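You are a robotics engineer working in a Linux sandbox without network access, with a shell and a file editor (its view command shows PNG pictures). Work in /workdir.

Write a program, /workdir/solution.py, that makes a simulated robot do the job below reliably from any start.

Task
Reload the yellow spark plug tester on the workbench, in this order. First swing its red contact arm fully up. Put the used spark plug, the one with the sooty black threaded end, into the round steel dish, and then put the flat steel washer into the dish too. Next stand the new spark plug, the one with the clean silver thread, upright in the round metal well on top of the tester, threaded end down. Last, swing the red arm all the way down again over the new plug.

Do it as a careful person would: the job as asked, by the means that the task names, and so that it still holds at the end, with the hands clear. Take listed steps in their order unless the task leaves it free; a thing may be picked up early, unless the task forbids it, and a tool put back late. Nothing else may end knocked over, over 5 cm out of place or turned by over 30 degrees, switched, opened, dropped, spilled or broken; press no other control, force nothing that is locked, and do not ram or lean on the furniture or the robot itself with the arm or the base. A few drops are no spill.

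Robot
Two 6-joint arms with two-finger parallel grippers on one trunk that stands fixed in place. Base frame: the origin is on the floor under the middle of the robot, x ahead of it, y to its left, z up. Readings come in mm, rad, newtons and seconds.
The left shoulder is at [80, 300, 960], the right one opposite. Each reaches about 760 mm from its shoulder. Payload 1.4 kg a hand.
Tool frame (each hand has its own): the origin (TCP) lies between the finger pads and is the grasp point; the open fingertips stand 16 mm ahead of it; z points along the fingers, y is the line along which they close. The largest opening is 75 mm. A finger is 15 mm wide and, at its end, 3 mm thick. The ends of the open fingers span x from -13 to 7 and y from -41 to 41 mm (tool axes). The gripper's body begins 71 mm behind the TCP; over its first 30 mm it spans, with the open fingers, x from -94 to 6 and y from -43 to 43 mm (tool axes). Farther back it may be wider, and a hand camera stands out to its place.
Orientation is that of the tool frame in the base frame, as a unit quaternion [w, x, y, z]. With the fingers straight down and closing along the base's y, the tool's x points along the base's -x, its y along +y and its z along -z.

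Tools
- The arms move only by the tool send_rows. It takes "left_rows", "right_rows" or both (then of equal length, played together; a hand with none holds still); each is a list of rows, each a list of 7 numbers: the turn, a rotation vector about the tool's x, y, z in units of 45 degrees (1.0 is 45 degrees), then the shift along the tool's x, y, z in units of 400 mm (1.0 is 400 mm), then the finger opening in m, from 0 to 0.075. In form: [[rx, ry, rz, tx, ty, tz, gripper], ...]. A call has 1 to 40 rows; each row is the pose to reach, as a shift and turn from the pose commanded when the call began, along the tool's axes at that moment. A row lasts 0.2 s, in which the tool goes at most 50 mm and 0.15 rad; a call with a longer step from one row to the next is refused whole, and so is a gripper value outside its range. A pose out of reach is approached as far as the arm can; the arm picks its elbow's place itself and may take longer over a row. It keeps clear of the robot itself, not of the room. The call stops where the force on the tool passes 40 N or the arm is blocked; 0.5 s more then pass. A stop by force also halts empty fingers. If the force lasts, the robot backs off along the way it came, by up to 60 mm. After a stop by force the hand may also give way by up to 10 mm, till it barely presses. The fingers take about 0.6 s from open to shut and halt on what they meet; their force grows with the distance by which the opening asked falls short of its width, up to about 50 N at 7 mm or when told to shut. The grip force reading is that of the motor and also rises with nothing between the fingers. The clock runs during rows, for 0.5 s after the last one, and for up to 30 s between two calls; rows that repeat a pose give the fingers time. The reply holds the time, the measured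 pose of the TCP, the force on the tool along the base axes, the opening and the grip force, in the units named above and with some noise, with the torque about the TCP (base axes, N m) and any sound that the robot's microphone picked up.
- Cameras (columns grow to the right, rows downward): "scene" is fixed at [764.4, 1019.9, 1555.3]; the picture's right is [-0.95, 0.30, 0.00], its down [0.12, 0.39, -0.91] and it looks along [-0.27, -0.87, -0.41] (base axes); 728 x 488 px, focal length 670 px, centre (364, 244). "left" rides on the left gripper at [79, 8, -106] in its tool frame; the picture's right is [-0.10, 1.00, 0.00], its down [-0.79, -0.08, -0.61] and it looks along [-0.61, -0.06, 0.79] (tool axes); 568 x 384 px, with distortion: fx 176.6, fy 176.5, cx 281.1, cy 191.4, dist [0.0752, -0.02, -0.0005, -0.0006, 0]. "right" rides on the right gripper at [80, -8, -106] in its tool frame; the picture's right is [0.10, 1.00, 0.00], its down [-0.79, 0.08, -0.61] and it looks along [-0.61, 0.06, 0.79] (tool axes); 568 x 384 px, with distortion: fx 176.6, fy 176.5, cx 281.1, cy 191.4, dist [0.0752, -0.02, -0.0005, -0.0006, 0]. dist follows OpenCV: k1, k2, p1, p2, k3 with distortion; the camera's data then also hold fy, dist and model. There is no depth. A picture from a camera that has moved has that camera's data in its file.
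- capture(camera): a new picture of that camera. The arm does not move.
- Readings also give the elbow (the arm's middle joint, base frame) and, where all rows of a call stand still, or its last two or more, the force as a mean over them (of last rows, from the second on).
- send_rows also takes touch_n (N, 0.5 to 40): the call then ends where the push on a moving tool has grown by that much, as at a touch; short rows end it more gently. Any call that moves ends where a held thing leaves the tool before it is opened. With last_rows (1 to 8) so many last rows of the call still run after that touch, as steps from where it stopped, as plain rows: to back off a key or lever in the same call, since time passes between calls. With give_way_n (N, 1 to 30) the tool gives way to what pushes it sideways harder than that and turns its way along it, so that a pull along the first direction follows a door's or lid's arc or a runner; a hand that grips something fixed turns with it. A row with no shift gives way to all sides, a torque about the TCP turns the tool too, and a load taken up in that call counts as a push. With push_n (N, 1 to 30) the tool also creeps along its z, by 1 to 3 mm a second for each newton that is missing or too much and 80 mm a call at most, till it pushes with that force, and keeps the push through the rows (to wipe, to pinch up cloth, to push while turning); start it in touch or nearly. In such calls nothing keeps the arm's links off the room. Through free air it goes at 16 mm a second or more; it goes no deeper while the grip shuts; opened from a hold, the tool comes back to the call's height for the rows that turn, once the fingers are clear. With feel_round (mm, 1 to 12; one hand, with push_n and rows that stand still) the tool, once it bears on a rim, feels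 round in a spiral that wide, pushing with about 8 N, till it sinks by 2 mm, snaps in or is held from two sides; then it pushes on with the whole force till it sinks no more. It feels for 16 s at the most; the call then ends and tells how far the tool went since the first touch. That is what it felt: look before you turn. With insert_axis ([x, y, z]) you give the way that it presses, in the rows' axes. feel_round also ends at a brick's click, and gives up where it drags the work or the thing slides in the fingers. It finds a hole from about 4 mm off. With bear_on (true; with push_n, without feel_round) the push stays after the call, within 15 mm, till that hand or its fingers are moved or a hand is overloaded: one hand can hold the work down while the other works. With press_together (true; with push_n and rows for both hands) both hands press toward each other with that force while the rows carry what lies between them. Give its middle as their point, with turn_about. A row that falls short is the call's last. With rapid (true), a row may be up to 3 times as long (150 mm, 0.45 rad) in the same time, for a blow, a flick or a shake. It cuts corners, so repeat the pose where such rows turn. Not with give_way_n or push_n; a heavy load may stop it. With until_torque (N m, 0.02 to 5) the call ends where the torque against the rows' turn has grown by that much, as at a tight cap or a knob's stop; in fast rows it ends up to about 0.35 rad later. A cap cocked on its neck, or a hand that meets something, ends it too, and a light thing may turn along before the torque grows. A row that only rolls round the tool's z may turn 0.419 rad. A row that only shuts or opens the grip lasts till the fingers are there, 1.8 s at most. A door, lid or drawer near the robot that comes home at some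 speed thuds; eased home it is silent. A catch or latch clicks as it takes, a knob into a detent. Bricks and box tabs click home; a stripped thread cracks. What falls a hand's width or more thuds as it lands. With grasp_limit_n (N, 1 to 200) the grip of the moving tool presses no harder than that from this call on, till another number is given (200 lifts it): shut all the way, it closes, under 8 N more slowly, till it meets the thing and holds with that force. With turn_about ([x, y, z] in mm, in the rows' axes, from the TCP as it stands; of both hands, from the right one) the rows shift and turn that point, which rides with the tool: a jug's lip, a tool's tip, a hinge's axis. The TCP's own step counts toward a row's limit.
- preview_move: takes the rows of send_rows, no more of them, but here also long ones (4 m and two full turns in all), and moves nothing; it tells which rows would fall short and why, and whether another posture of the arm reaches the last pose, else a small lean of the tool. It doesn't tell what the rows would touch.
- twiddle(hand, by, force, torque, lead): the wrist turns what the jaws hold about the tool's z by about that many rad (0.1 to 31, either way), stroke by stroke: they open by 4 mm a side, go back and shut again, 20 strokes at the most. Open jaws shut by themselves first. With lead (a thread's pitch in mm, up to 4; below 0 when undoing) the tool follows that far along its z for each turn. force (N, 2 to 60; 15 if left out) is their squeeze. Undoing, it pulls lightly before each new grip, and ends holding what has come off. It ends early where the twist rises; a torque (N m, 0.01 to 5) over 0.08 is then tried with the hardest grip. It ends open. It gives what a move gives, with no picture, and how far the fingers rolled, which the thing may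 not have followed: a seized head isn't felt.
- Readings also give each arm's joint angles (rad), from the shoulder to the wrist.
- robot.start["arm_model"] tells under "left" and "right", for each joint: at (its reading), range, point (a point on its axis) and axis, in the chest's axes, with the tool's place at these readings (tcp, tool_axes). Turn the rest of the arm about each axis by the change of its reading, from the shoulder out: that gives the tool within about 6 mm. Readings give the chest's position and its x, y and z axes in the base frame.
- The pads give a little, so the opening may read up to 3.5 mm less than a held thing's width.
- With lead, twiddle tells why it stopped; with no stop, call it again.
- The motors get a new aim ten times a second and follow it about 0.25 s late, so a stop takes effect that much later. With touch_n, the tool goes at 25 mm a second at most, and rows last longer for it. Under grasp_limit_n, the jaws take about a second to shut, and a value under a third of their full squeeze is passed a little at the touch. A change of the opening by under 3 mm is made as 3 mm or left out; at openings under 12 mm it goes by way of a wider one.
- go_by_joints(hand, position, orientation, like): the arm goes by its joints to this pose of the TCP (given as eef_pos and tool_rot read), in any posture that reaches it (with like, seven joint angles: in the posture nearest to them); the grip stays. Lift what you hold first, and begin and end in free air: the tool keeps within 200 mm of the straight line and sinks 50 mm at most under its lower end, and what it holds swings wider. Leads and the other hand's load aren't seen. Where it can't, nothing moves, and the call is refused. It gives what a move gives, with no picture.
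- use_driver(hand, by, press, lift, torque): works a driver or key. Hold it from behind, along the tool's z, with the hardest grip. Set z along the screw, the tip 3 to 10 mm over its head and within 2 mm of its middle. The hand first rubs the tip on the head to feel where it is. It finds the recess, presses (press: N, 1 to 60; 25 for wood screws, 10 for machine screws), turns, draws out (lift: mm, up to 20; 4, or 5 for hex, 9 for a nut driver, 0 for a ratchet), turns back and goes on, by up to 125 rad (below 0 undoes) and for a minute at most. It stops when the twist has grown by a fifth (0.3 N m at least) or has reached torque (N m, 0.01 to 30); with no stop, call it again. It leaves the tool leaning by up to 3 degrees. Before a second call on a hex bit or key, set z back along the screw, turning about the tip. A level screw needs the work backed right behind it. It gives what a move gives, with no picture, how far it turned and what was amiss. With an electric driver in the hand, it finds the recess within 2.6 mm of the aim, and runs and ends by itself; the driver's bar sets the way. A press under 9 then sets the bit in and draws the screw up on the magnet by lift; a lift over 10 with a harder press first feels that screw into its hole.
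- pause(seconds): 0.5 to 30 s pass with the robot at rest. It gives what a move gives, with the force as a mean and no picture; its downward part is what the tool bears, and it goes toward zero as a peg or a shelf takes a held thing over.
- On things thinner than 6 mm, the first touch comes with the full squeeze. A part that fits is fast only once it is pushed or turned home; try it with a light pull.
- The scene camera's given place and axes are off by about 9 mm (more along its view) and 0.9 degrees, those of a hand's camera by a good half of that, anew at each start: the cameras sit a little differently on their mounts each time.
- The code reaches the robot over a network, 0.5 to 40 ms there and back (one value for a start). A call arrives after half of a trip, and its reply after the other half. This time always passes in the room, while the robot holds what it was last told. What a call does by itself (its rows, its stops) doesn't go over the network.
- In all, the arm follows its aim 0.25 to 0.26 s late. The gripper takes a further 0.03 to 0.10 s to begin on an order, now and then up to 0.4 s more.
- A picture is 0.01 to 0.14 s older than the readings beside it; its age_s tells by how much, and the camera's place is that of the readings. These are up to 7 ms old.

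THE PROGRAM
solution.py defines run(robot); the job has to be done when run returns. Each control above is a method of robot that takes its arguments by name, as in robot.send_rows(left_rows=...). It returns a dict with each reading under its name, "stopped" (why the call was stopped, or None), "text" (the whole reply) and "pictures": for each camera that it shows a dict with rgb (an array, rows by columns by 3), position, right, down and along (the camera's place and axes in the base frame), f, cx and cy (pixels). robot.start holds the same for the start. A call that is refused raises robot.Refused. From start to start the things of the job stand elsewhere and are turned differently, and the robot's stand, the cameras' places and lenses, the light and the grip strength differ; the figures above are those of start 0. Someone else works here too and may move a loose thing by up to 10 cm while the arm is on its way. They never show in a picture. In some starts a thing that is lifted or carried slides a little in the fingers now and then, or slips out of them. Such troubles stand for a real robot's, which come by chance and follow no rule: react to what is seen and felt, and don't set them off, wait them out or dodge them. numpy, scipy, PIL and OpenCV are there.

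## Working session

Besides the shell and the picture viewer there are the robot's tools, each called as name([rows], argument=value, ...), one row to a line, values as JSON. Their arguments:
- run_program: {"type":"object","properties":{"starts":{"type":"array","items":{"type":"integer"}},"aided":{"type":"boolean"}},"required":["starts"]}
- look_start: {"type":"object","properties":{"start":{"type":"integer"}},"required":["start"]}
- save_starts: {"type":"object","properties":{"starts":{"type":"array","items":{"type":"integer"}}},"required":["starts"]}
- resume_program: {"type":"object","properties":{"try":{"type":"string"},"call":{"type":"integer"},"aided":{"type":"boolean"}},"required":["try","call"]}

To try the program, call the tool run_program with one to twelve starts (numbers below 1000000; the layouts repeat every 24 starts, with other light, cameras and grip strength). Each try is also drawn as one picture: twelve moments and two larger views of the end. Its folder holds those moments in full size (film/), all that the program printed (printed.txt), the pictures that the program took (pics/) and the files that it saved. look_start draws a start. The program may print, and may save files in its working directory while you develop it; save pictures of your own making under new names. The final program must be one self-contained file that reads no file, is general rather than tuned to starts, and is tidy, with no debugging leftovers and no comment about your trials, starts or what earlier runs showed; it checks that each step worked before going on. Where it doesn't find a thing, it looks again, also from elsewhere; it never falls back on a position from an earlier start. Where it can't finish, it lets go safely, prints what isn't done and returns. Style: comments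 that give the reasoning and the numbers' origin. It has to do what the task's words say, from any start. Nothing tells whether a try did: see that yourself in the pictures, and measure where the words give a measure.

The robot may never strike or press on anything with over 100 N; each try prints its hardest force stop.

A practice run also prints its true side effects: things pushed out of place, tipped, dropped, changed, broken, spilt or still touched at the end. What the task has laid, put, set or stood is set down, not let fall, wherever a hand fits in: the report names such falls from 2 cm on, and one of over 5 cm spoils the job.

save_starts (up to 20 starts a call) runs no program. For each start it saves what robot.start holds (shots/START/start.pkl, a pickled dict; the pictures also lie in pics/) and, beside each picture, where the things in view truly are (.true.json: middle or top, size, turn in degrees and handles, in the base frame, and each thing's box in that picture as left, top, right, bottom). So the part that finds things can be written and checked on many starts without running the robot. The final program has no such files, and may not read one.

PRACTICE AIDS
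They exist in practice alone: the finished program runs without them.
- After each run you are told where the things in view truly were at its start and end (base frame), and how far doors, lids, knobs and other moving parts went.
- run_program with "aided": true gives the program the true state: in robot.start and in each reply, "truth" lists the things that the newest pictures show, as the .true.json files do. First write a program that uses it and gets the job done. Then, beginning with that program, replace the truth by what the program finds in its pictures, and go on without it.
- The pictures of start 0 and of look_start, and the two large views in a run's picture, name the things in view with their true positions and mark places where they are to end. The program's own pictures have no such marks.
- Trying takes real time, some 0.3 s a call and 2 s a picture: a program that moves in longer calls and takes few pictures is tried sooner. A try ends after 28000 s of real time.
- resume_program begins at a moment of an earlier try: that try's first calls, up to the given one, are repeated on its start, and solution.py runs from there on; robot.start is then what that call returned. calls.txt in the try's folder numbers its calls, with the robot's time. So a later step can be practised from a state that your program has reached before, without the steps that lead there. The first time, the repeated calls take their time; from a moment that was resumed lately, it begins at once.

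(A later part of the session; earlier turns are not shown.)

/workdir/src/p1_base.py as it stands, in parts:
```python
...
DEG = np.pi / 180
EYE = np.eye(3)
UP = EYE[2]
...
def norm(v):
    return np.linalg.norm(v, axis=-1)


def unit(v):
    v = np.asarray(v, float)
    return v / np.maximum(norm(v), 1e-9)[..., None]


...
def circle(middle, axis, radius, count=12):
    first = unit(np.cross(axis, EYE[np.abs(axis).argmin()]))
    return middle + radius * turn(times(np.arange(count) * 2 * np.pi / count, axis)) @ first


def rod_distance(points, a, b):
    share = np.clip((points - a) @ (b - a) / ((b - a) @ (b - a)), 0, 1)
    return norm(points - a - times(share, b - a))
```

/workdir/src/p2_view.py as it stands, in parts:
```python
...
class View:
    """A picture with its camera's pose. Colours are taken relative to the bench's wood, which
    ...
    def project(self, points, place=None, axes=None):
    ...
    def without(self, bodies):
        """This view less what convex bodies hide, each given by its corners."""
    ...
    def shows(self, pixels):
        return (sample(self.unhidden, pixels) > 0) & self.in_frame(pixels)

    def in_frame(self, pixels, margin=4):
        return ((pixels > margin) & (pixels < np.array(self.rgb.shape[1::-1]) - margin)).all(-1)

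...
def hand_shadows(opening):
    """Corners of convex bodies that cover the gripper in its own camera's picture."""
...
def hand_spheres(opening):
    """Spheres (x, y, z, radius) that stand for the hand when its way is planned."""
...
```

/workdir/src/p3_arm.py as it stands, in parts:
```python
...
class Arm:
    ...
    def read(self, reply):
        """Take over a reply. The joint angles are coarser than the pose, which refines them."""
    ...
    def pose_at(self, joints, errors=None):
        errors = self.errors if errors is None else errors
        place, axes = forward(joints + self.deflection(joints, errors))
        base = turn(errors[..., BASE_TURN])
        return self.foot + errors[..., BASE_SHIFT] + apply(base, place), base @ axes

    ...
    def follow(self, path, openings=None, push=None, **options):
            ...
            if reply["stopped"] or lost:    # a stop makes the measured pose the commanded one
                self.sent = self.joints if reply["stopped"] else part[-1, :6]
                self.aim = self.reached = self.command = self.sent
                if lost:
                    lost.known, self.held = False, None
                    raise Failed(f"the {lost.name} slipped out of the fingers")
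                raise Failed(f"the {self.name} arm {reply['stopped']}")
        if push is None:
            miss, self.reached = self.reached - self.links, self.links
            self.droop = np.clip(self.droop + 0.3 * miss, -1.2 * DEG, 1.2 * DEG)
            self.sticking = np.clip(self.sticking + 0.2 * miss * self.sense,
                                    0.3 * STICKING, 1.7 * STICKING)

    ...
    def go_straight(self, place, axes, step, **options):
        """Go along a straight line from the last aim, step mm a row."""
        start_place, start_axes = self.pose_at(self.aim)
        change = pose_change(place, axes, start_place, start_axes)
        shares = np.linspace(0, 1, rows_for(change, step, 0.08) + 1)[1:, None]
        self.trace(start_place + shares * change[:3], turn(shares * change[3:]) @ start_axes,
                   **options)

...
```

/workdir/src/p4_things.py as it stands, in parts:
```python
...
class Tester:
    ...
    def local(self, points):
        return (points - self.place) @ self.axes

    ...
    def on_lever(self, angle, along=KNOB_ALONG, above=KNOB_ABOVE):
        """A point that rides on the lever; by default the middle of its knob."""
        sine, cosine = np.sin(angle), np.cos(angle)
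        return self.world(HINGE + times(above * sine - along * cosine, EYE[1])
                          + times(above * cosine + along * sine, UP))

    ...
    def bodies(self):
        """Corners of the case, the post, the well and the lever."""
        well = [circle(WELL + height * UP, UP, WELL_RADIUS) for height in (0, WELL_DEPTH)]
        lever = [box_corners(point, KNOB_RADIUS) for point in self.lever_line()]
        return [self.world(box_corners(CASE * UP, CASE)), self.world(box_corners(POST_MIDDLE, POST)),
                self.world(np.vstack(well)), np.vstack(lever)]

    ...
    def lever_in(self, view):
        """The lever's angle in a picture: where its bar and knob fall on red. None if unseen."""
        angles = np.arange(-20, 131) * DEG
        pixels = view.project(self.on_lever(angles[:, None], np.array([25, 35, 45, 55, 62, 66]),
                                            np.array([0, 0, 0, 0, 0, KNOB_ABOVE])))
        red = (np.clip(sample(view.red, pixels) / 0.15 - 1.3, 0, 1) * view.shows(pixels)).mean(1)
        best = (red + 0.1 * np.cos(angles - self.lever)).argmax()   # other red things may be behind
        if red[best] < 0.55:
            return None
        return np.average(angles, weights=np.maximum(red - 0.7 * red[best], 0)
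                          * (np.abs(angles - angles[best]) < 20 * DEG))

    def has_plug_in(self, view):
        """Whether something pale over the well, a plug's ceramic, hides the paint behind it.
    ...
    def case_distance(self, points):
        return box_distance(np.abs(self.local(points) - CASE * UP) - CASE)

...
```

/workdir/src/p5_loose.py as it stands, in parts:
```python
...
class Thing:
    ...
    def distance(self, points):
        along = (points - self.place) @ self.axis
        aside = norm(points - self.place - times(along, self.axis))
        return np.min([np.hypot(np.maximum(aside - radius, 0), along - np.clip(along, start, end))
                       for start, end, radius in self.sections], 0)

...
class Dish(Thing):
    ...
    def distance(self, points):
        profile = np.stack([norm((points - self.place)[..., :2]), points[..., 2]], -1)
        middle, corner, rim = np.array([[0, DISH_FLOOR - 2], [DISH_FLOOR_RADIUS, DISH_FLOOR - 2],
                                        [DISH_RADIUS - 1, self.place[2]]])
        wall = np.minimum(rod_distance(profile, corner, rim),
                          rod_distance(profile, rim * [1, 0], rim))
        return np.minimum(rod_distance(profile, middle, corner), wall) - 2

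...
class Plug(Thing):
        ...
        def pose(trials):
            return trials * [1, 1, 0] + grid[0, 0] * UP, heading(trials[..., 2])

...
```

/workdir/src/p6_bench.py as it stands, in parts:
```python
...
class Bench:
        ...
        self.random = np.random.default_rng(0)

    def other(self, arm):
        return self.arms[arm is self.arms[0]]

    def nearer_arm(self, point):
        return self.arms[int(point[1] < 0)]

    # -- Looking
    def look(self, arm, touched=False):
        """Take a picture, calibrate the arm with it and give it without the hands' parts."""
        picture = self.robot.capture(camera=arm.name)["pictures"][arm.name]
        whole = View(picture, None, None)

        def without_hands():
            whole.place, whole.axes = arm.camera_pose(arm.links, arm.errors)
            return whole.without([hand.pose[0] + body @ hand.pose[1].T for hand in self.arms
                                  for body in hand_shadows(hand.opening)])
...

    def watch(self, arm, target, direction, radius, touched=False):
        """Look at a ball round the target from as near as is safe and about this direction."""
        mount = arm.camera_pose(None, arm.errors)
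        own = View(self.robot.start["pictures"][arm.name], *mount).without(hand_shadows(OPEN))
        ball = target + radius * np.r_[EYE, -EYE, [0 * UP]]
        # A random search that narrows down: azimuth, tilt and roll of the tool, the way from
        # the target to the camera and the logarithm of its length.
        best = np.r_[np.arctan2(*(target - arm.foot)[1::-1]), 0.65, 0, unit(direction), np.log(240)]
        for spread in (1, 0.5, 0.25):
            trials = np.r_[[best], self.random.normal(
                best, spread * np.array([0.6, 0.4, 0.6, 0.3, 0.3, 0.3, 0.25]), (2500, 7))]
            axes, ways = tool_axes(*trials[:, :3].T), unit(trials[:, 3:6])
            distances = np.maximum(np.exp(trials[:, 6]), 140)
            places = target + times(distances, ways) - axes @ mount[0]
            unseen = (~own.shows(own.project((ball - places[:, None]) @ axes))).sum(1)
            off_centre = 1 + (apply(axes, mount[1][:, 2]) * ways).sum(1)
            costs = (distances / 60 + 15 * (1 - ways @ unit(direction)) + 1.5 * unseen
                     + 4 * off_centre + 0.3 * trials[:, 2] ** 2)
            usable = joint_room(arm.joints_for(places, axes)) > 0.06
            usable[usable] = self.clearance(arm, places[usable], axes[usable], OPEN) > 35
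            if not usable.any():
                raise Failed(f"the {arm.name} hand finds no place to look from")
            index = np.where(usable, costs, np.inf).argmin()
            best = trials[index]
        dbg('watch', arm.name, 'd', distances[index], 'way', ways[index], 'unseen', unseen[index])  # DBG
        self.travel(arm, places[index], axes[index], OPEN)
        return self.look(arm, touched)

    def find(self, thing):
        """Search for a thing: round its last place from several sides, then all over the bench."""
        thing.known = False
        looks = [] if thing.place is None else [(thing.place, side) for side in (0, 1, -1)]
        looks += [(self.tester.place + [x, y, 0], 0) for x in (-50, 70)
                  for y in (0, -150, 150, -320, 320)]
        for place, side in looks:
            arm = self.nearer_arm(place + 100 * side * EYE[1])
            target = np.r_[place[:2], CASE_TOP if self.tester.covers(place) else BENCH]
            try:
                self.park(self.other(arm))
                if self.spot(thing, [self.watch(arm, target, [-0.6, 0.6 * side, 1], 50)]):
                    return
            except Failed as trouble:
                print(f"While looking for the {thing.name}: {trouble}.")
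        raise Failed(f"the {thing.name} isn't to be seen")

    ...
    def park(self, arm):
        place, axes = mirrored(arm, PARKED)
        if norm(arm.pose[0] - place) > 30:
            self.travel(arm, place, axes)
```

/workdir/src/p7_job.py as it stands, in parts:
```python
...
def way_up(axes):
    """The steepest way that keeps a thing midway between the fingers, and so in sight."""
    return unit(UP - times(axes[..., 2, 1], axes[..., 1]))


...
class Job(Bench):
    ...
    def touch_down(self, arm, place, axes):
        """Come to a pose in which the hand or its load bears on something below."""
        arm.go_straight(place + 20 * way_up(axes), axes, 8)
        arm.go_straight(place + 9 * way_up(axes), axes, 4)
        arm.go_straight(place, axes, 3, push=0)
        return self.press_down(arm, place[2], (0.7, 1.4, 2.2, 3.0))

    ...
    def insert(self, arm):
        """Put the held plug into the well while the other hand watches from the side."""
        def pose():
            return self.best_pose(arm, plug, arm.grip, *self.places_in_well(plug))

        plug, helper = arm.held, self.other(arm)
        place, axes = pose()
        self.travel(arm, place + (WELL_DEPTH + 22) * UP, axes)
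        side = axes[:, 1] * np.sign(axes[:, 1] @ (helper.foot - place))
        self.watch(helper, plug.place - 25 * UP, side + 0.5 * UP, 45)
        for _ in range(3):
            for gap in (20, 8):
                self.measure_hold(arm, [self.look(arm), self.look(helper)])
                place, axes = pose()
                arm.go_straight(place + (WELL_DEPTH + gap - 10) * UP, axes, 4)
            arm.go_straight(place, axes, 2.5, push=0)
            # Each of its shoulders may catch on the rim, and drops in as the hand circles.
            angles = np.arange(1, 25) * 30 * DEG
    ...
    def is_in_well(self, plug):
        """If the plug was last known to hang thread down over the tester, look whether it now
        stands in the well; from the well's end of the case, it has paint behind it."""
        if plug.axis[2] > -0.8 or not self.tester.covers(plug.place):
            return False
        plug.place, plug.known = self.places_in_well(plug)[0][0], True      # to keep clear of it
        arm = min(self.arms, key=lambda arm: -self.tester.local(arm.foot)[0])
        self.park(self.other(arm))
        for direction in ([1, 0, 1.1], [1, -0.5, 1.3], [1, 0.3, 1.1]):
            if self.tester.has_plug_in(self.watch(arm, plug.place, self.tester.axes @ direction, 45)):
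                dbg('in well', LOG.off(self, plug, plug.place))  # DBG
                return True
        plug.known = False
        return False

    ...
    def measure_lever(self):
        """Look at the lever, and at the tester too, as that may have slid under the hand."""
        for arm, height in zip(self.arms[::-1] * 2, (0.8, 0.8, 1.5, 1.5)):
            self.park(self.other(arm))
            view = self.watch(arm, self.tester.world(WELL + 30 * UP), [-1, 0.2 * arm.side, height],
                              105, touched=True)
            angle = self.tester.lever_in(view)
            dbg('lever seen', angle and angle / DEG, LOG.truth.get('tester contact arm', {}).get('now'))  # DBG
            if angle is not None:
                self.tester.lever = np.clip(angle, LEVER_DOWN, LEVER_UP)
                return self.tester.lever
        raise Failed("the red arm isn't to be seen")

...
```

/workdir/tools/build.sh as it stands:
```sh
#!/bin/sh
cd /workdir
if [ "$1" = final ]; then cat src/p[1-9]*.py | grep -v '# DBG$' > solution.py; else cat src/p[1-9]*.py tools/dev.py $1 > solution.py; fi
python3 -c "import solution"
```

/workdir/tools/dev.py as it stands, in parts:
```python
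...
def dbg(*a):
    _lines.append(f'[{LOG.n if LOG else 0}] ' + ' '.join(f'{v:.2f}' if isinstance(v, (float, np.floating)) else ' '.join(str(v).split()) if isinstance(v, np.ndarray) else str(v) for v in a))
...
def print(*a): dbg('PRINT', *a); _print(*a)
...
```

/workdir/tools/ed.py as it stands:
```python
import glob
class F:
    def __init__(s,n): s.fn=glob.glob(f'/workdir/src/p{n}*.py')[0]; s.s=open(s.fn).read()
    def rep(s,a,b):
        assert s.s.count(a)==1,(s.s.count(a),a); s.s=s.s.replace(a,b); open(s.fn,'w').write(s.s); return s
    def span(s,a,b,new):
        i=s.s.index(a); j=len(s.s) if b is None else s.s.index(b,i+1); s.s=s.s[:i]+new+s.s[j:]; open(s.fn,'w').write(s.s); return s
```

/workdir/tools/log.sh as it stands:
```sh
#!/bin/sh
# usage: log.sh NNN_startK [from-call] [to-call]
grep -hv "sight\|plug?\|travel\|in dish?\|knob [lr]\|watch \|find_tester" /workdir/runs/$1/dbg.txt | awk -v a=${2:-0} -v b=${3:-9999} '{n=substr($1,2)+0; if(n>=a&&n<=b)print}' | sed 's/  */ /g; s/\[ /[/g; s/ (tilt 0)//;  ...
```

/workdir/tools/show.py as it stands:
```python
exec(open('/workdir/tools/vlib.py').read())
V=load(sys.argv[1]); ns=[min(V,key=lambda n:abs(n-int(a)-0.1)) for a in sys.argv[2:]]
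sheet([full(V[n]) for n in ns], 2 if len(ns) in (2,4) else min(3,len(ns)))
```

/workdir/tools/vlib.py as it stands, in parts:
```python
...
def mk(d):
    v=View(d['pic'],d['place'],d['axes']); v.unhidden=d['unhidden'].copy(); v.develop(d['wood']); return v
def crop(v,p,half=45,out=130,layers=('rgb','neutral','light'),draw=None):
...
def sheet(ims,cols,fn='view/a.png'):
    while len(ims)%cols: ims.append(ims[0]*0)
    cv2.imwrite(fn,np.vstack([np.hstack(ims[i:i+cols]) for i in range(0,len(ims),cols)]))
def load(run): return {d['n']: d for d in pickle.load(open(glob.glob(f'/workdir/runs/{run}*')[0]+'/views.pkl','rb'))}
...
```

```bash
cd /workdir && tools/log.sh 018_start8 85 112 | grep -v "spot\|plan"; grep "watch" runs/018_start8/dbg.txt | head -2; python3 tools/show.py 018 32 35 87 95
```

```text
[85] PRINT fault washer True [649.8 -143.1 901.4]
[85] take washer right grip 45.00 1.00
[85] pose right cost 2.01 [642.7 -142.2 916.1] z [7. -0.9 -7.1] lean 0.00 room 0.14
[91] down 0.70 4.65 4.26 [7.4 7.5]
[92] down 1.40 4.26 2.11 [6.8 7.6]
[93] down 2.20 2.11 1.24 [6.6 7.8]
[94] down 3.00 1.24 0.91 [6.6 7.9]
[95] still 0.07 [-2.2 -1.1 0. ]
[96] closing [6. 4.2 0.5] [0.5 1.7 -0.2]
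[97] PRINT Trying to put the washer into the dish: the washer isn't properly in the fingers.
[99] take washer right grip 45.00 1.00
[99] pose right cost 8.36 [643.4 -140. 916.1] z [7. -0.9 -7.1] lean 0.00 room 0.14
[105] down 0.70 7.69 4.97 [2.7 5.6]
[106] down 1.40 4.97 3.04 [1.8 6.1]
[107] down 2.20 3.04 2.01 [0.4 5.8]
[108] down 3.00 2.01 0.73 [-1.4 5.8]
[109] still 0.11 [-3. -1.5 0. ]
[110] closing [-2.2 2.5 0.3] [0.5 -0.3 0. ]
[111] closed 23.00 seat [5.3 0. 15.5] seen [3.9 -1.3 17.2] tip 0.22
[112] pose right cost 0.59 [481.9 -211.5 930.1] z [5. -5. -7.1] lean 0.00 room 0.31
[30] watch right d 193.62 way [-0.8 -0.1 0.5] unseen 0
[33] watch left d 190.92 way [-0.9 0.2 0.5] unseen 0
```

View /workdir/view/a.png

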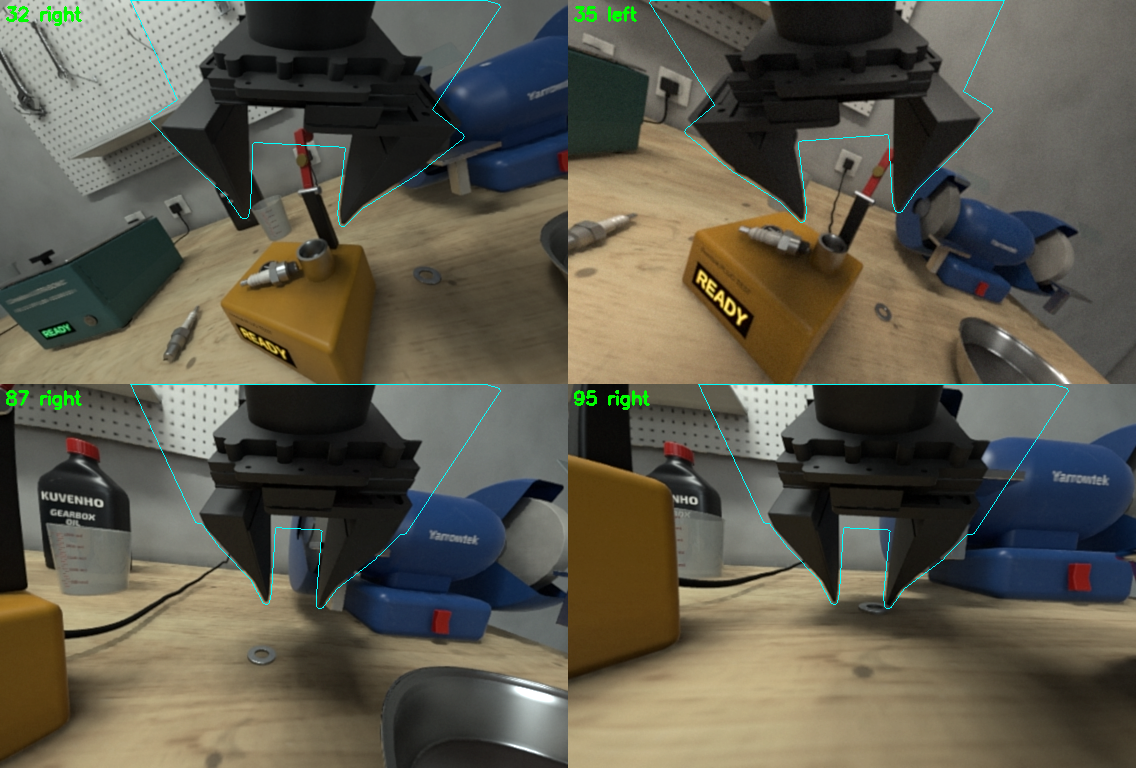

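```bash
cd /workdir && python3 - <<'EOF'
exec(open('/workdir/tools/vlib.py').read())
V=load('018')
for n in (95,109):
    d=V[n]; (p,a),op,_,_=d['arms']['right']; dish=Dish('d'); dish.place=d['mine']['dish']*[1,1,0]+941*UP
    print(n,'dish',dish.place,'believed',d['things']['dish'][0]); t=Tester(*d['tester'])
    rim=circle(dish.place,UP,75,360); loc=(rim-d['place'])@d['axes']; i=norm(loc-[0,0,-12]).argmin()
    print(' rim in cam frame (right,down,along)',loc[[i-24,i-12,i,i+12,i+24]].round().tolist(),'tool',((rim[i]-p)@a))
    s=hand_spheres(op); pts=p+s[:,:3]@a.T; print(' dish',(dish.distance(pts)-s[:,3]).min(),'case',(t.case_distance(pts)-s[:,3]).min(),'cam z',d['place'][2])
EOF
python3 - <<'EOF'
import cv2,numpy as np,sys
sys.argv=['x']
exec(open('/workdir/tools/vlib.py').read())
ims=[]
for run in ('017_start6','017_start1','017_start9'):
  V=load(run)
  for n,d in V.items():
    o='left' if d['hand']=='right' else 'right'; (p,a),op,held,_=d['arms'][o]; c=p+a@[80,0,-112]; v=mk(d)
    if held and norm(c-v.place)<260 and v.shows(v.project(c[None]))[0]:
        v.rgb=(v.rgb/255)**0.5*255; ims.append(np.ascontiguousarray(crop(v,c,55,260,layers=('rgb',),draw=circle(p+a@[85,0,-114],unit(c-v.place),22,40))[::-1,::-1])); print(run,n,((v.place-c)@a)); break
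sheet(ims,len(ims))
EOF
```

```text
95 dish [ 510.3 -239.2  941. ] believed [ 511.  -240.6  941. ]
 rim in cam frame (right,down,along) [[-50.0, 4.0, 22.0], [-47.0, 3.0, 7.0], [-46.0, 1.0, -9.0], [-49.0, -0.0, -24.0], [-55.0, -2.0, -39.0]] tool [  75.1  -48.2 -116.4]
 dish 26.594972335810354 case 26.761786915865414 cam z 936.5471678110441
109 dish [ 510.3 -239.2  941. ] believed [ 511.  -240.6  941. ]
 rim in cam frame (right,down,along) [[-45.0, 1.0, 27.0], [-42.0, -1.0, 11.0], [-43.0, -3.0, -4.0], [-47.0, -5.0, -19.0], [-55.0, -7.0, -33.0]] tool [  75.7  -45.2 -110.1]
 dish 24.209770116040048 case 26.757163035914964 cam z 940.6228828174765Traceback (most recent call last):
  File "<stdin>", line 11, in <module>
  File "<string>", line 20, in sheet
ZeroDivisionError: integer modulo by zero
```

View /workdir/view/a.png

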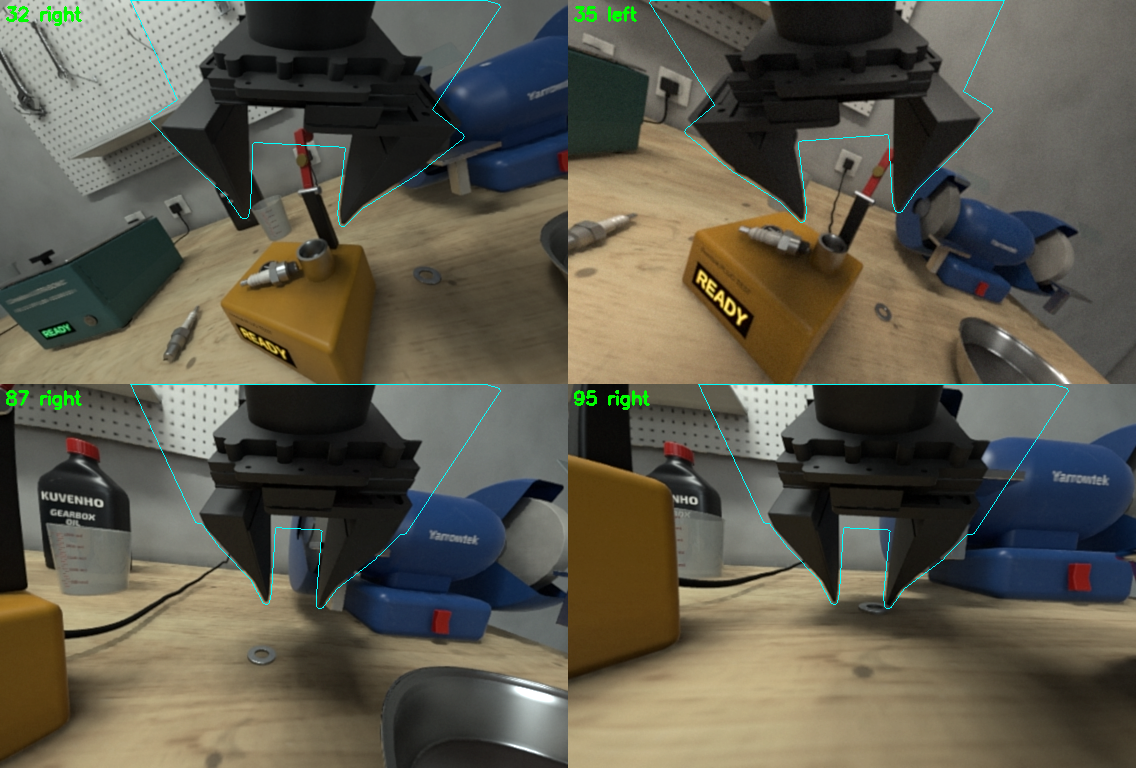

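```bash
cd /workdir && python3 - <<'EOF'
import sys
exec(open('/workdir/tools/vlib.py').read())
ims=[]; c_=[]
for run in ('017_start6','017_start1','017_start9','017_start2','017_start4','018'):
  V=load(run)
  for n,d in V.items():
    o='left' if d['hand']=='right' else 'right'; (p,a),op,held,_=d['arms'][o]; c=p+a@[80,0,-112]; v=View(d['pic'],d['place'],d['axes'])
    (p2,a2),op2,_,_=d['arms'][d['hand']]; w=v.without([p2+b@a2.T for b in hand_shadows(op2)])
    if n>20 and w.shows(v.project(c[None]))[0] and v.in_frame(v.project(c),15): c_.append((norm(c-v.place),run,n,v,c,p,a))
c_.sort(key=lambda x:x[0]); seen=set()
for dist,run,n,v,c,p,a in c_:
    if run in seen or len(ims)==4: continue
    seen.add(run); v.rgb=(v.rgb/255)**0.5*255; ims.append(np.ascontiguousarray(crop(v,c,75,260,layers=('rgb',),draw=circle(p+a@[85,0,-114],unit(c-v.place),22,40))[::-1,::-1])); print(run,n,((v.place-c)@a))
sheet(ims,len(ims))
EOF
```

```text
017_start4 120 [ 27.3 216.7 123.7]
017_start1 113 [-134.7  104.3  228.6]
017_start6 114 [-131.5 -209.2  142.7]
017_start9 112 [-122.6 -220.6  140.5]
```

View /workdir/view/a.png

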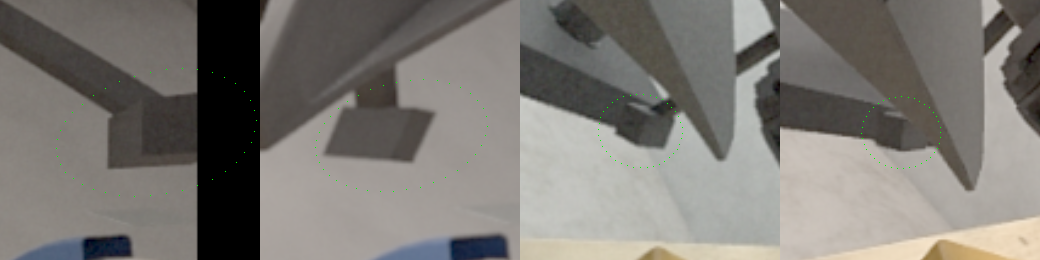

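```bash
cd /workdir && cat > /tmp/e.py <<'EOF'
exec(open('/workdir/tools/ed.py').read())
F(1).rep('''def rod_distance(''','''def ball(middle, radius):
    return middle + radius * np.r_[EYE, -EYE, [0 * UP]]


def rod_distance(''')
f=F(6)
f.rep('''    def watch(self, arm, target, direction, radius, touched=False):
        """Look at a ball round the target from as near as is safe and about this direction."""''','''    def watch(self, arm, points, direction, touched=False):
        """Look at these points from as near as is safe and from about this direction."""''')
f.rep('''        ball = target + radius * np.r_[EYE, -EYE, [0 * UP]]
''','''        target = points.mean(0)
''')
f.rep('(ball - places[:, None])','(points - places[:, None])')
f.rep('self.watch(arm, target, [-0.6, 0.6 * side, 1], 50)','self.watch(arm, ball(target, 50), [-0.6, 0.6 * side, 1])')
f.rep('''    # -- Looking
''','''    def arms_along_tester(self):
        """The arm towards the well's end of the tester, and the other."""
        return sorted(self.arms, key=lambda arm: -self.tester.local(arm.foot)[0])

    # -- Looking
''')
f=F(7)
f.rep('self.watch(helper, plug.place - 25 * UP, side + 0.5 * UP, 45)','self.watch(helper, ball(plug.place - 20 * UP, 45), side + 0.5 * UP)')
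f.rep('''        arm = min(self.arms, key=lambda arm: -self.tester.local(arm.foot)[0])
''','''        arm = self.arms_along_tester()[0]
''')
f.rep('''            if self.tester.has_plug_in(self.watch(arm, plug.place, self.tester.axes @ direction, 45)):
''','''            view = self.watch(arm, ball(plug.place, 35), self.tester.axes @ direction)
            if self.tester.has_plug_in(view):
''')
f.span('''        for arm, height in zip(self.arms[::-1]''','''            angle = self.tester.lever_in''','''        directions = [[0.8, -0.7, 0.7], [-0.8, -0.7, 0.7], [1, 0, 0.6], [-1, -0.2, 1]]
        for arm, direction in zip(2 * self.arms_along_tester(), directions):
            tester = self.tester
            points = np.r_[tester.bodies()[0], tester.on_lever(tester.lever, np.arange(0, 91, 15))]
            self.park(self.other(arm))
            view = self.watch(arm, points, tester.axes @ direction, touched=True)
''')
f.rep('''        arm.go_straight(place + 9 * way_up(axes), axes, 4)
''','''        for height in (12, 9, 7):       # each move makes up for the miss of the one before
            arm.go_straight(place + height * way_up(axes), axes, 4)
            if norm((arm.pose[0] - arm.pose_at(arm.aim)[0])[:2]) < 2:
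                break
''')
F(4).rep('''        if red[best] < 0.55:
''','''        knob, further = self.on_lever(angles[best] + np.array([0, DEG]))
        if red[best] < 0.55 or abs(unit(further - knob) @ unit(knob - view.place)) > 0.9:
''')
F(3).rep('''            miss, self.reached = self.reached - self.links, self.links
''','''            miss, self.reached = self.reached - self.links, self.links
            if np.abs(miss).max() > 0.8 * DEG: dbg('  miss', self.name, miss / DEG, 'droop', self.droop / DEG, 'at', self.links)  # DBG
''')
EOF
python3 /tmp/e.py; sh tools/build.sh
```

```text
(no output)
```

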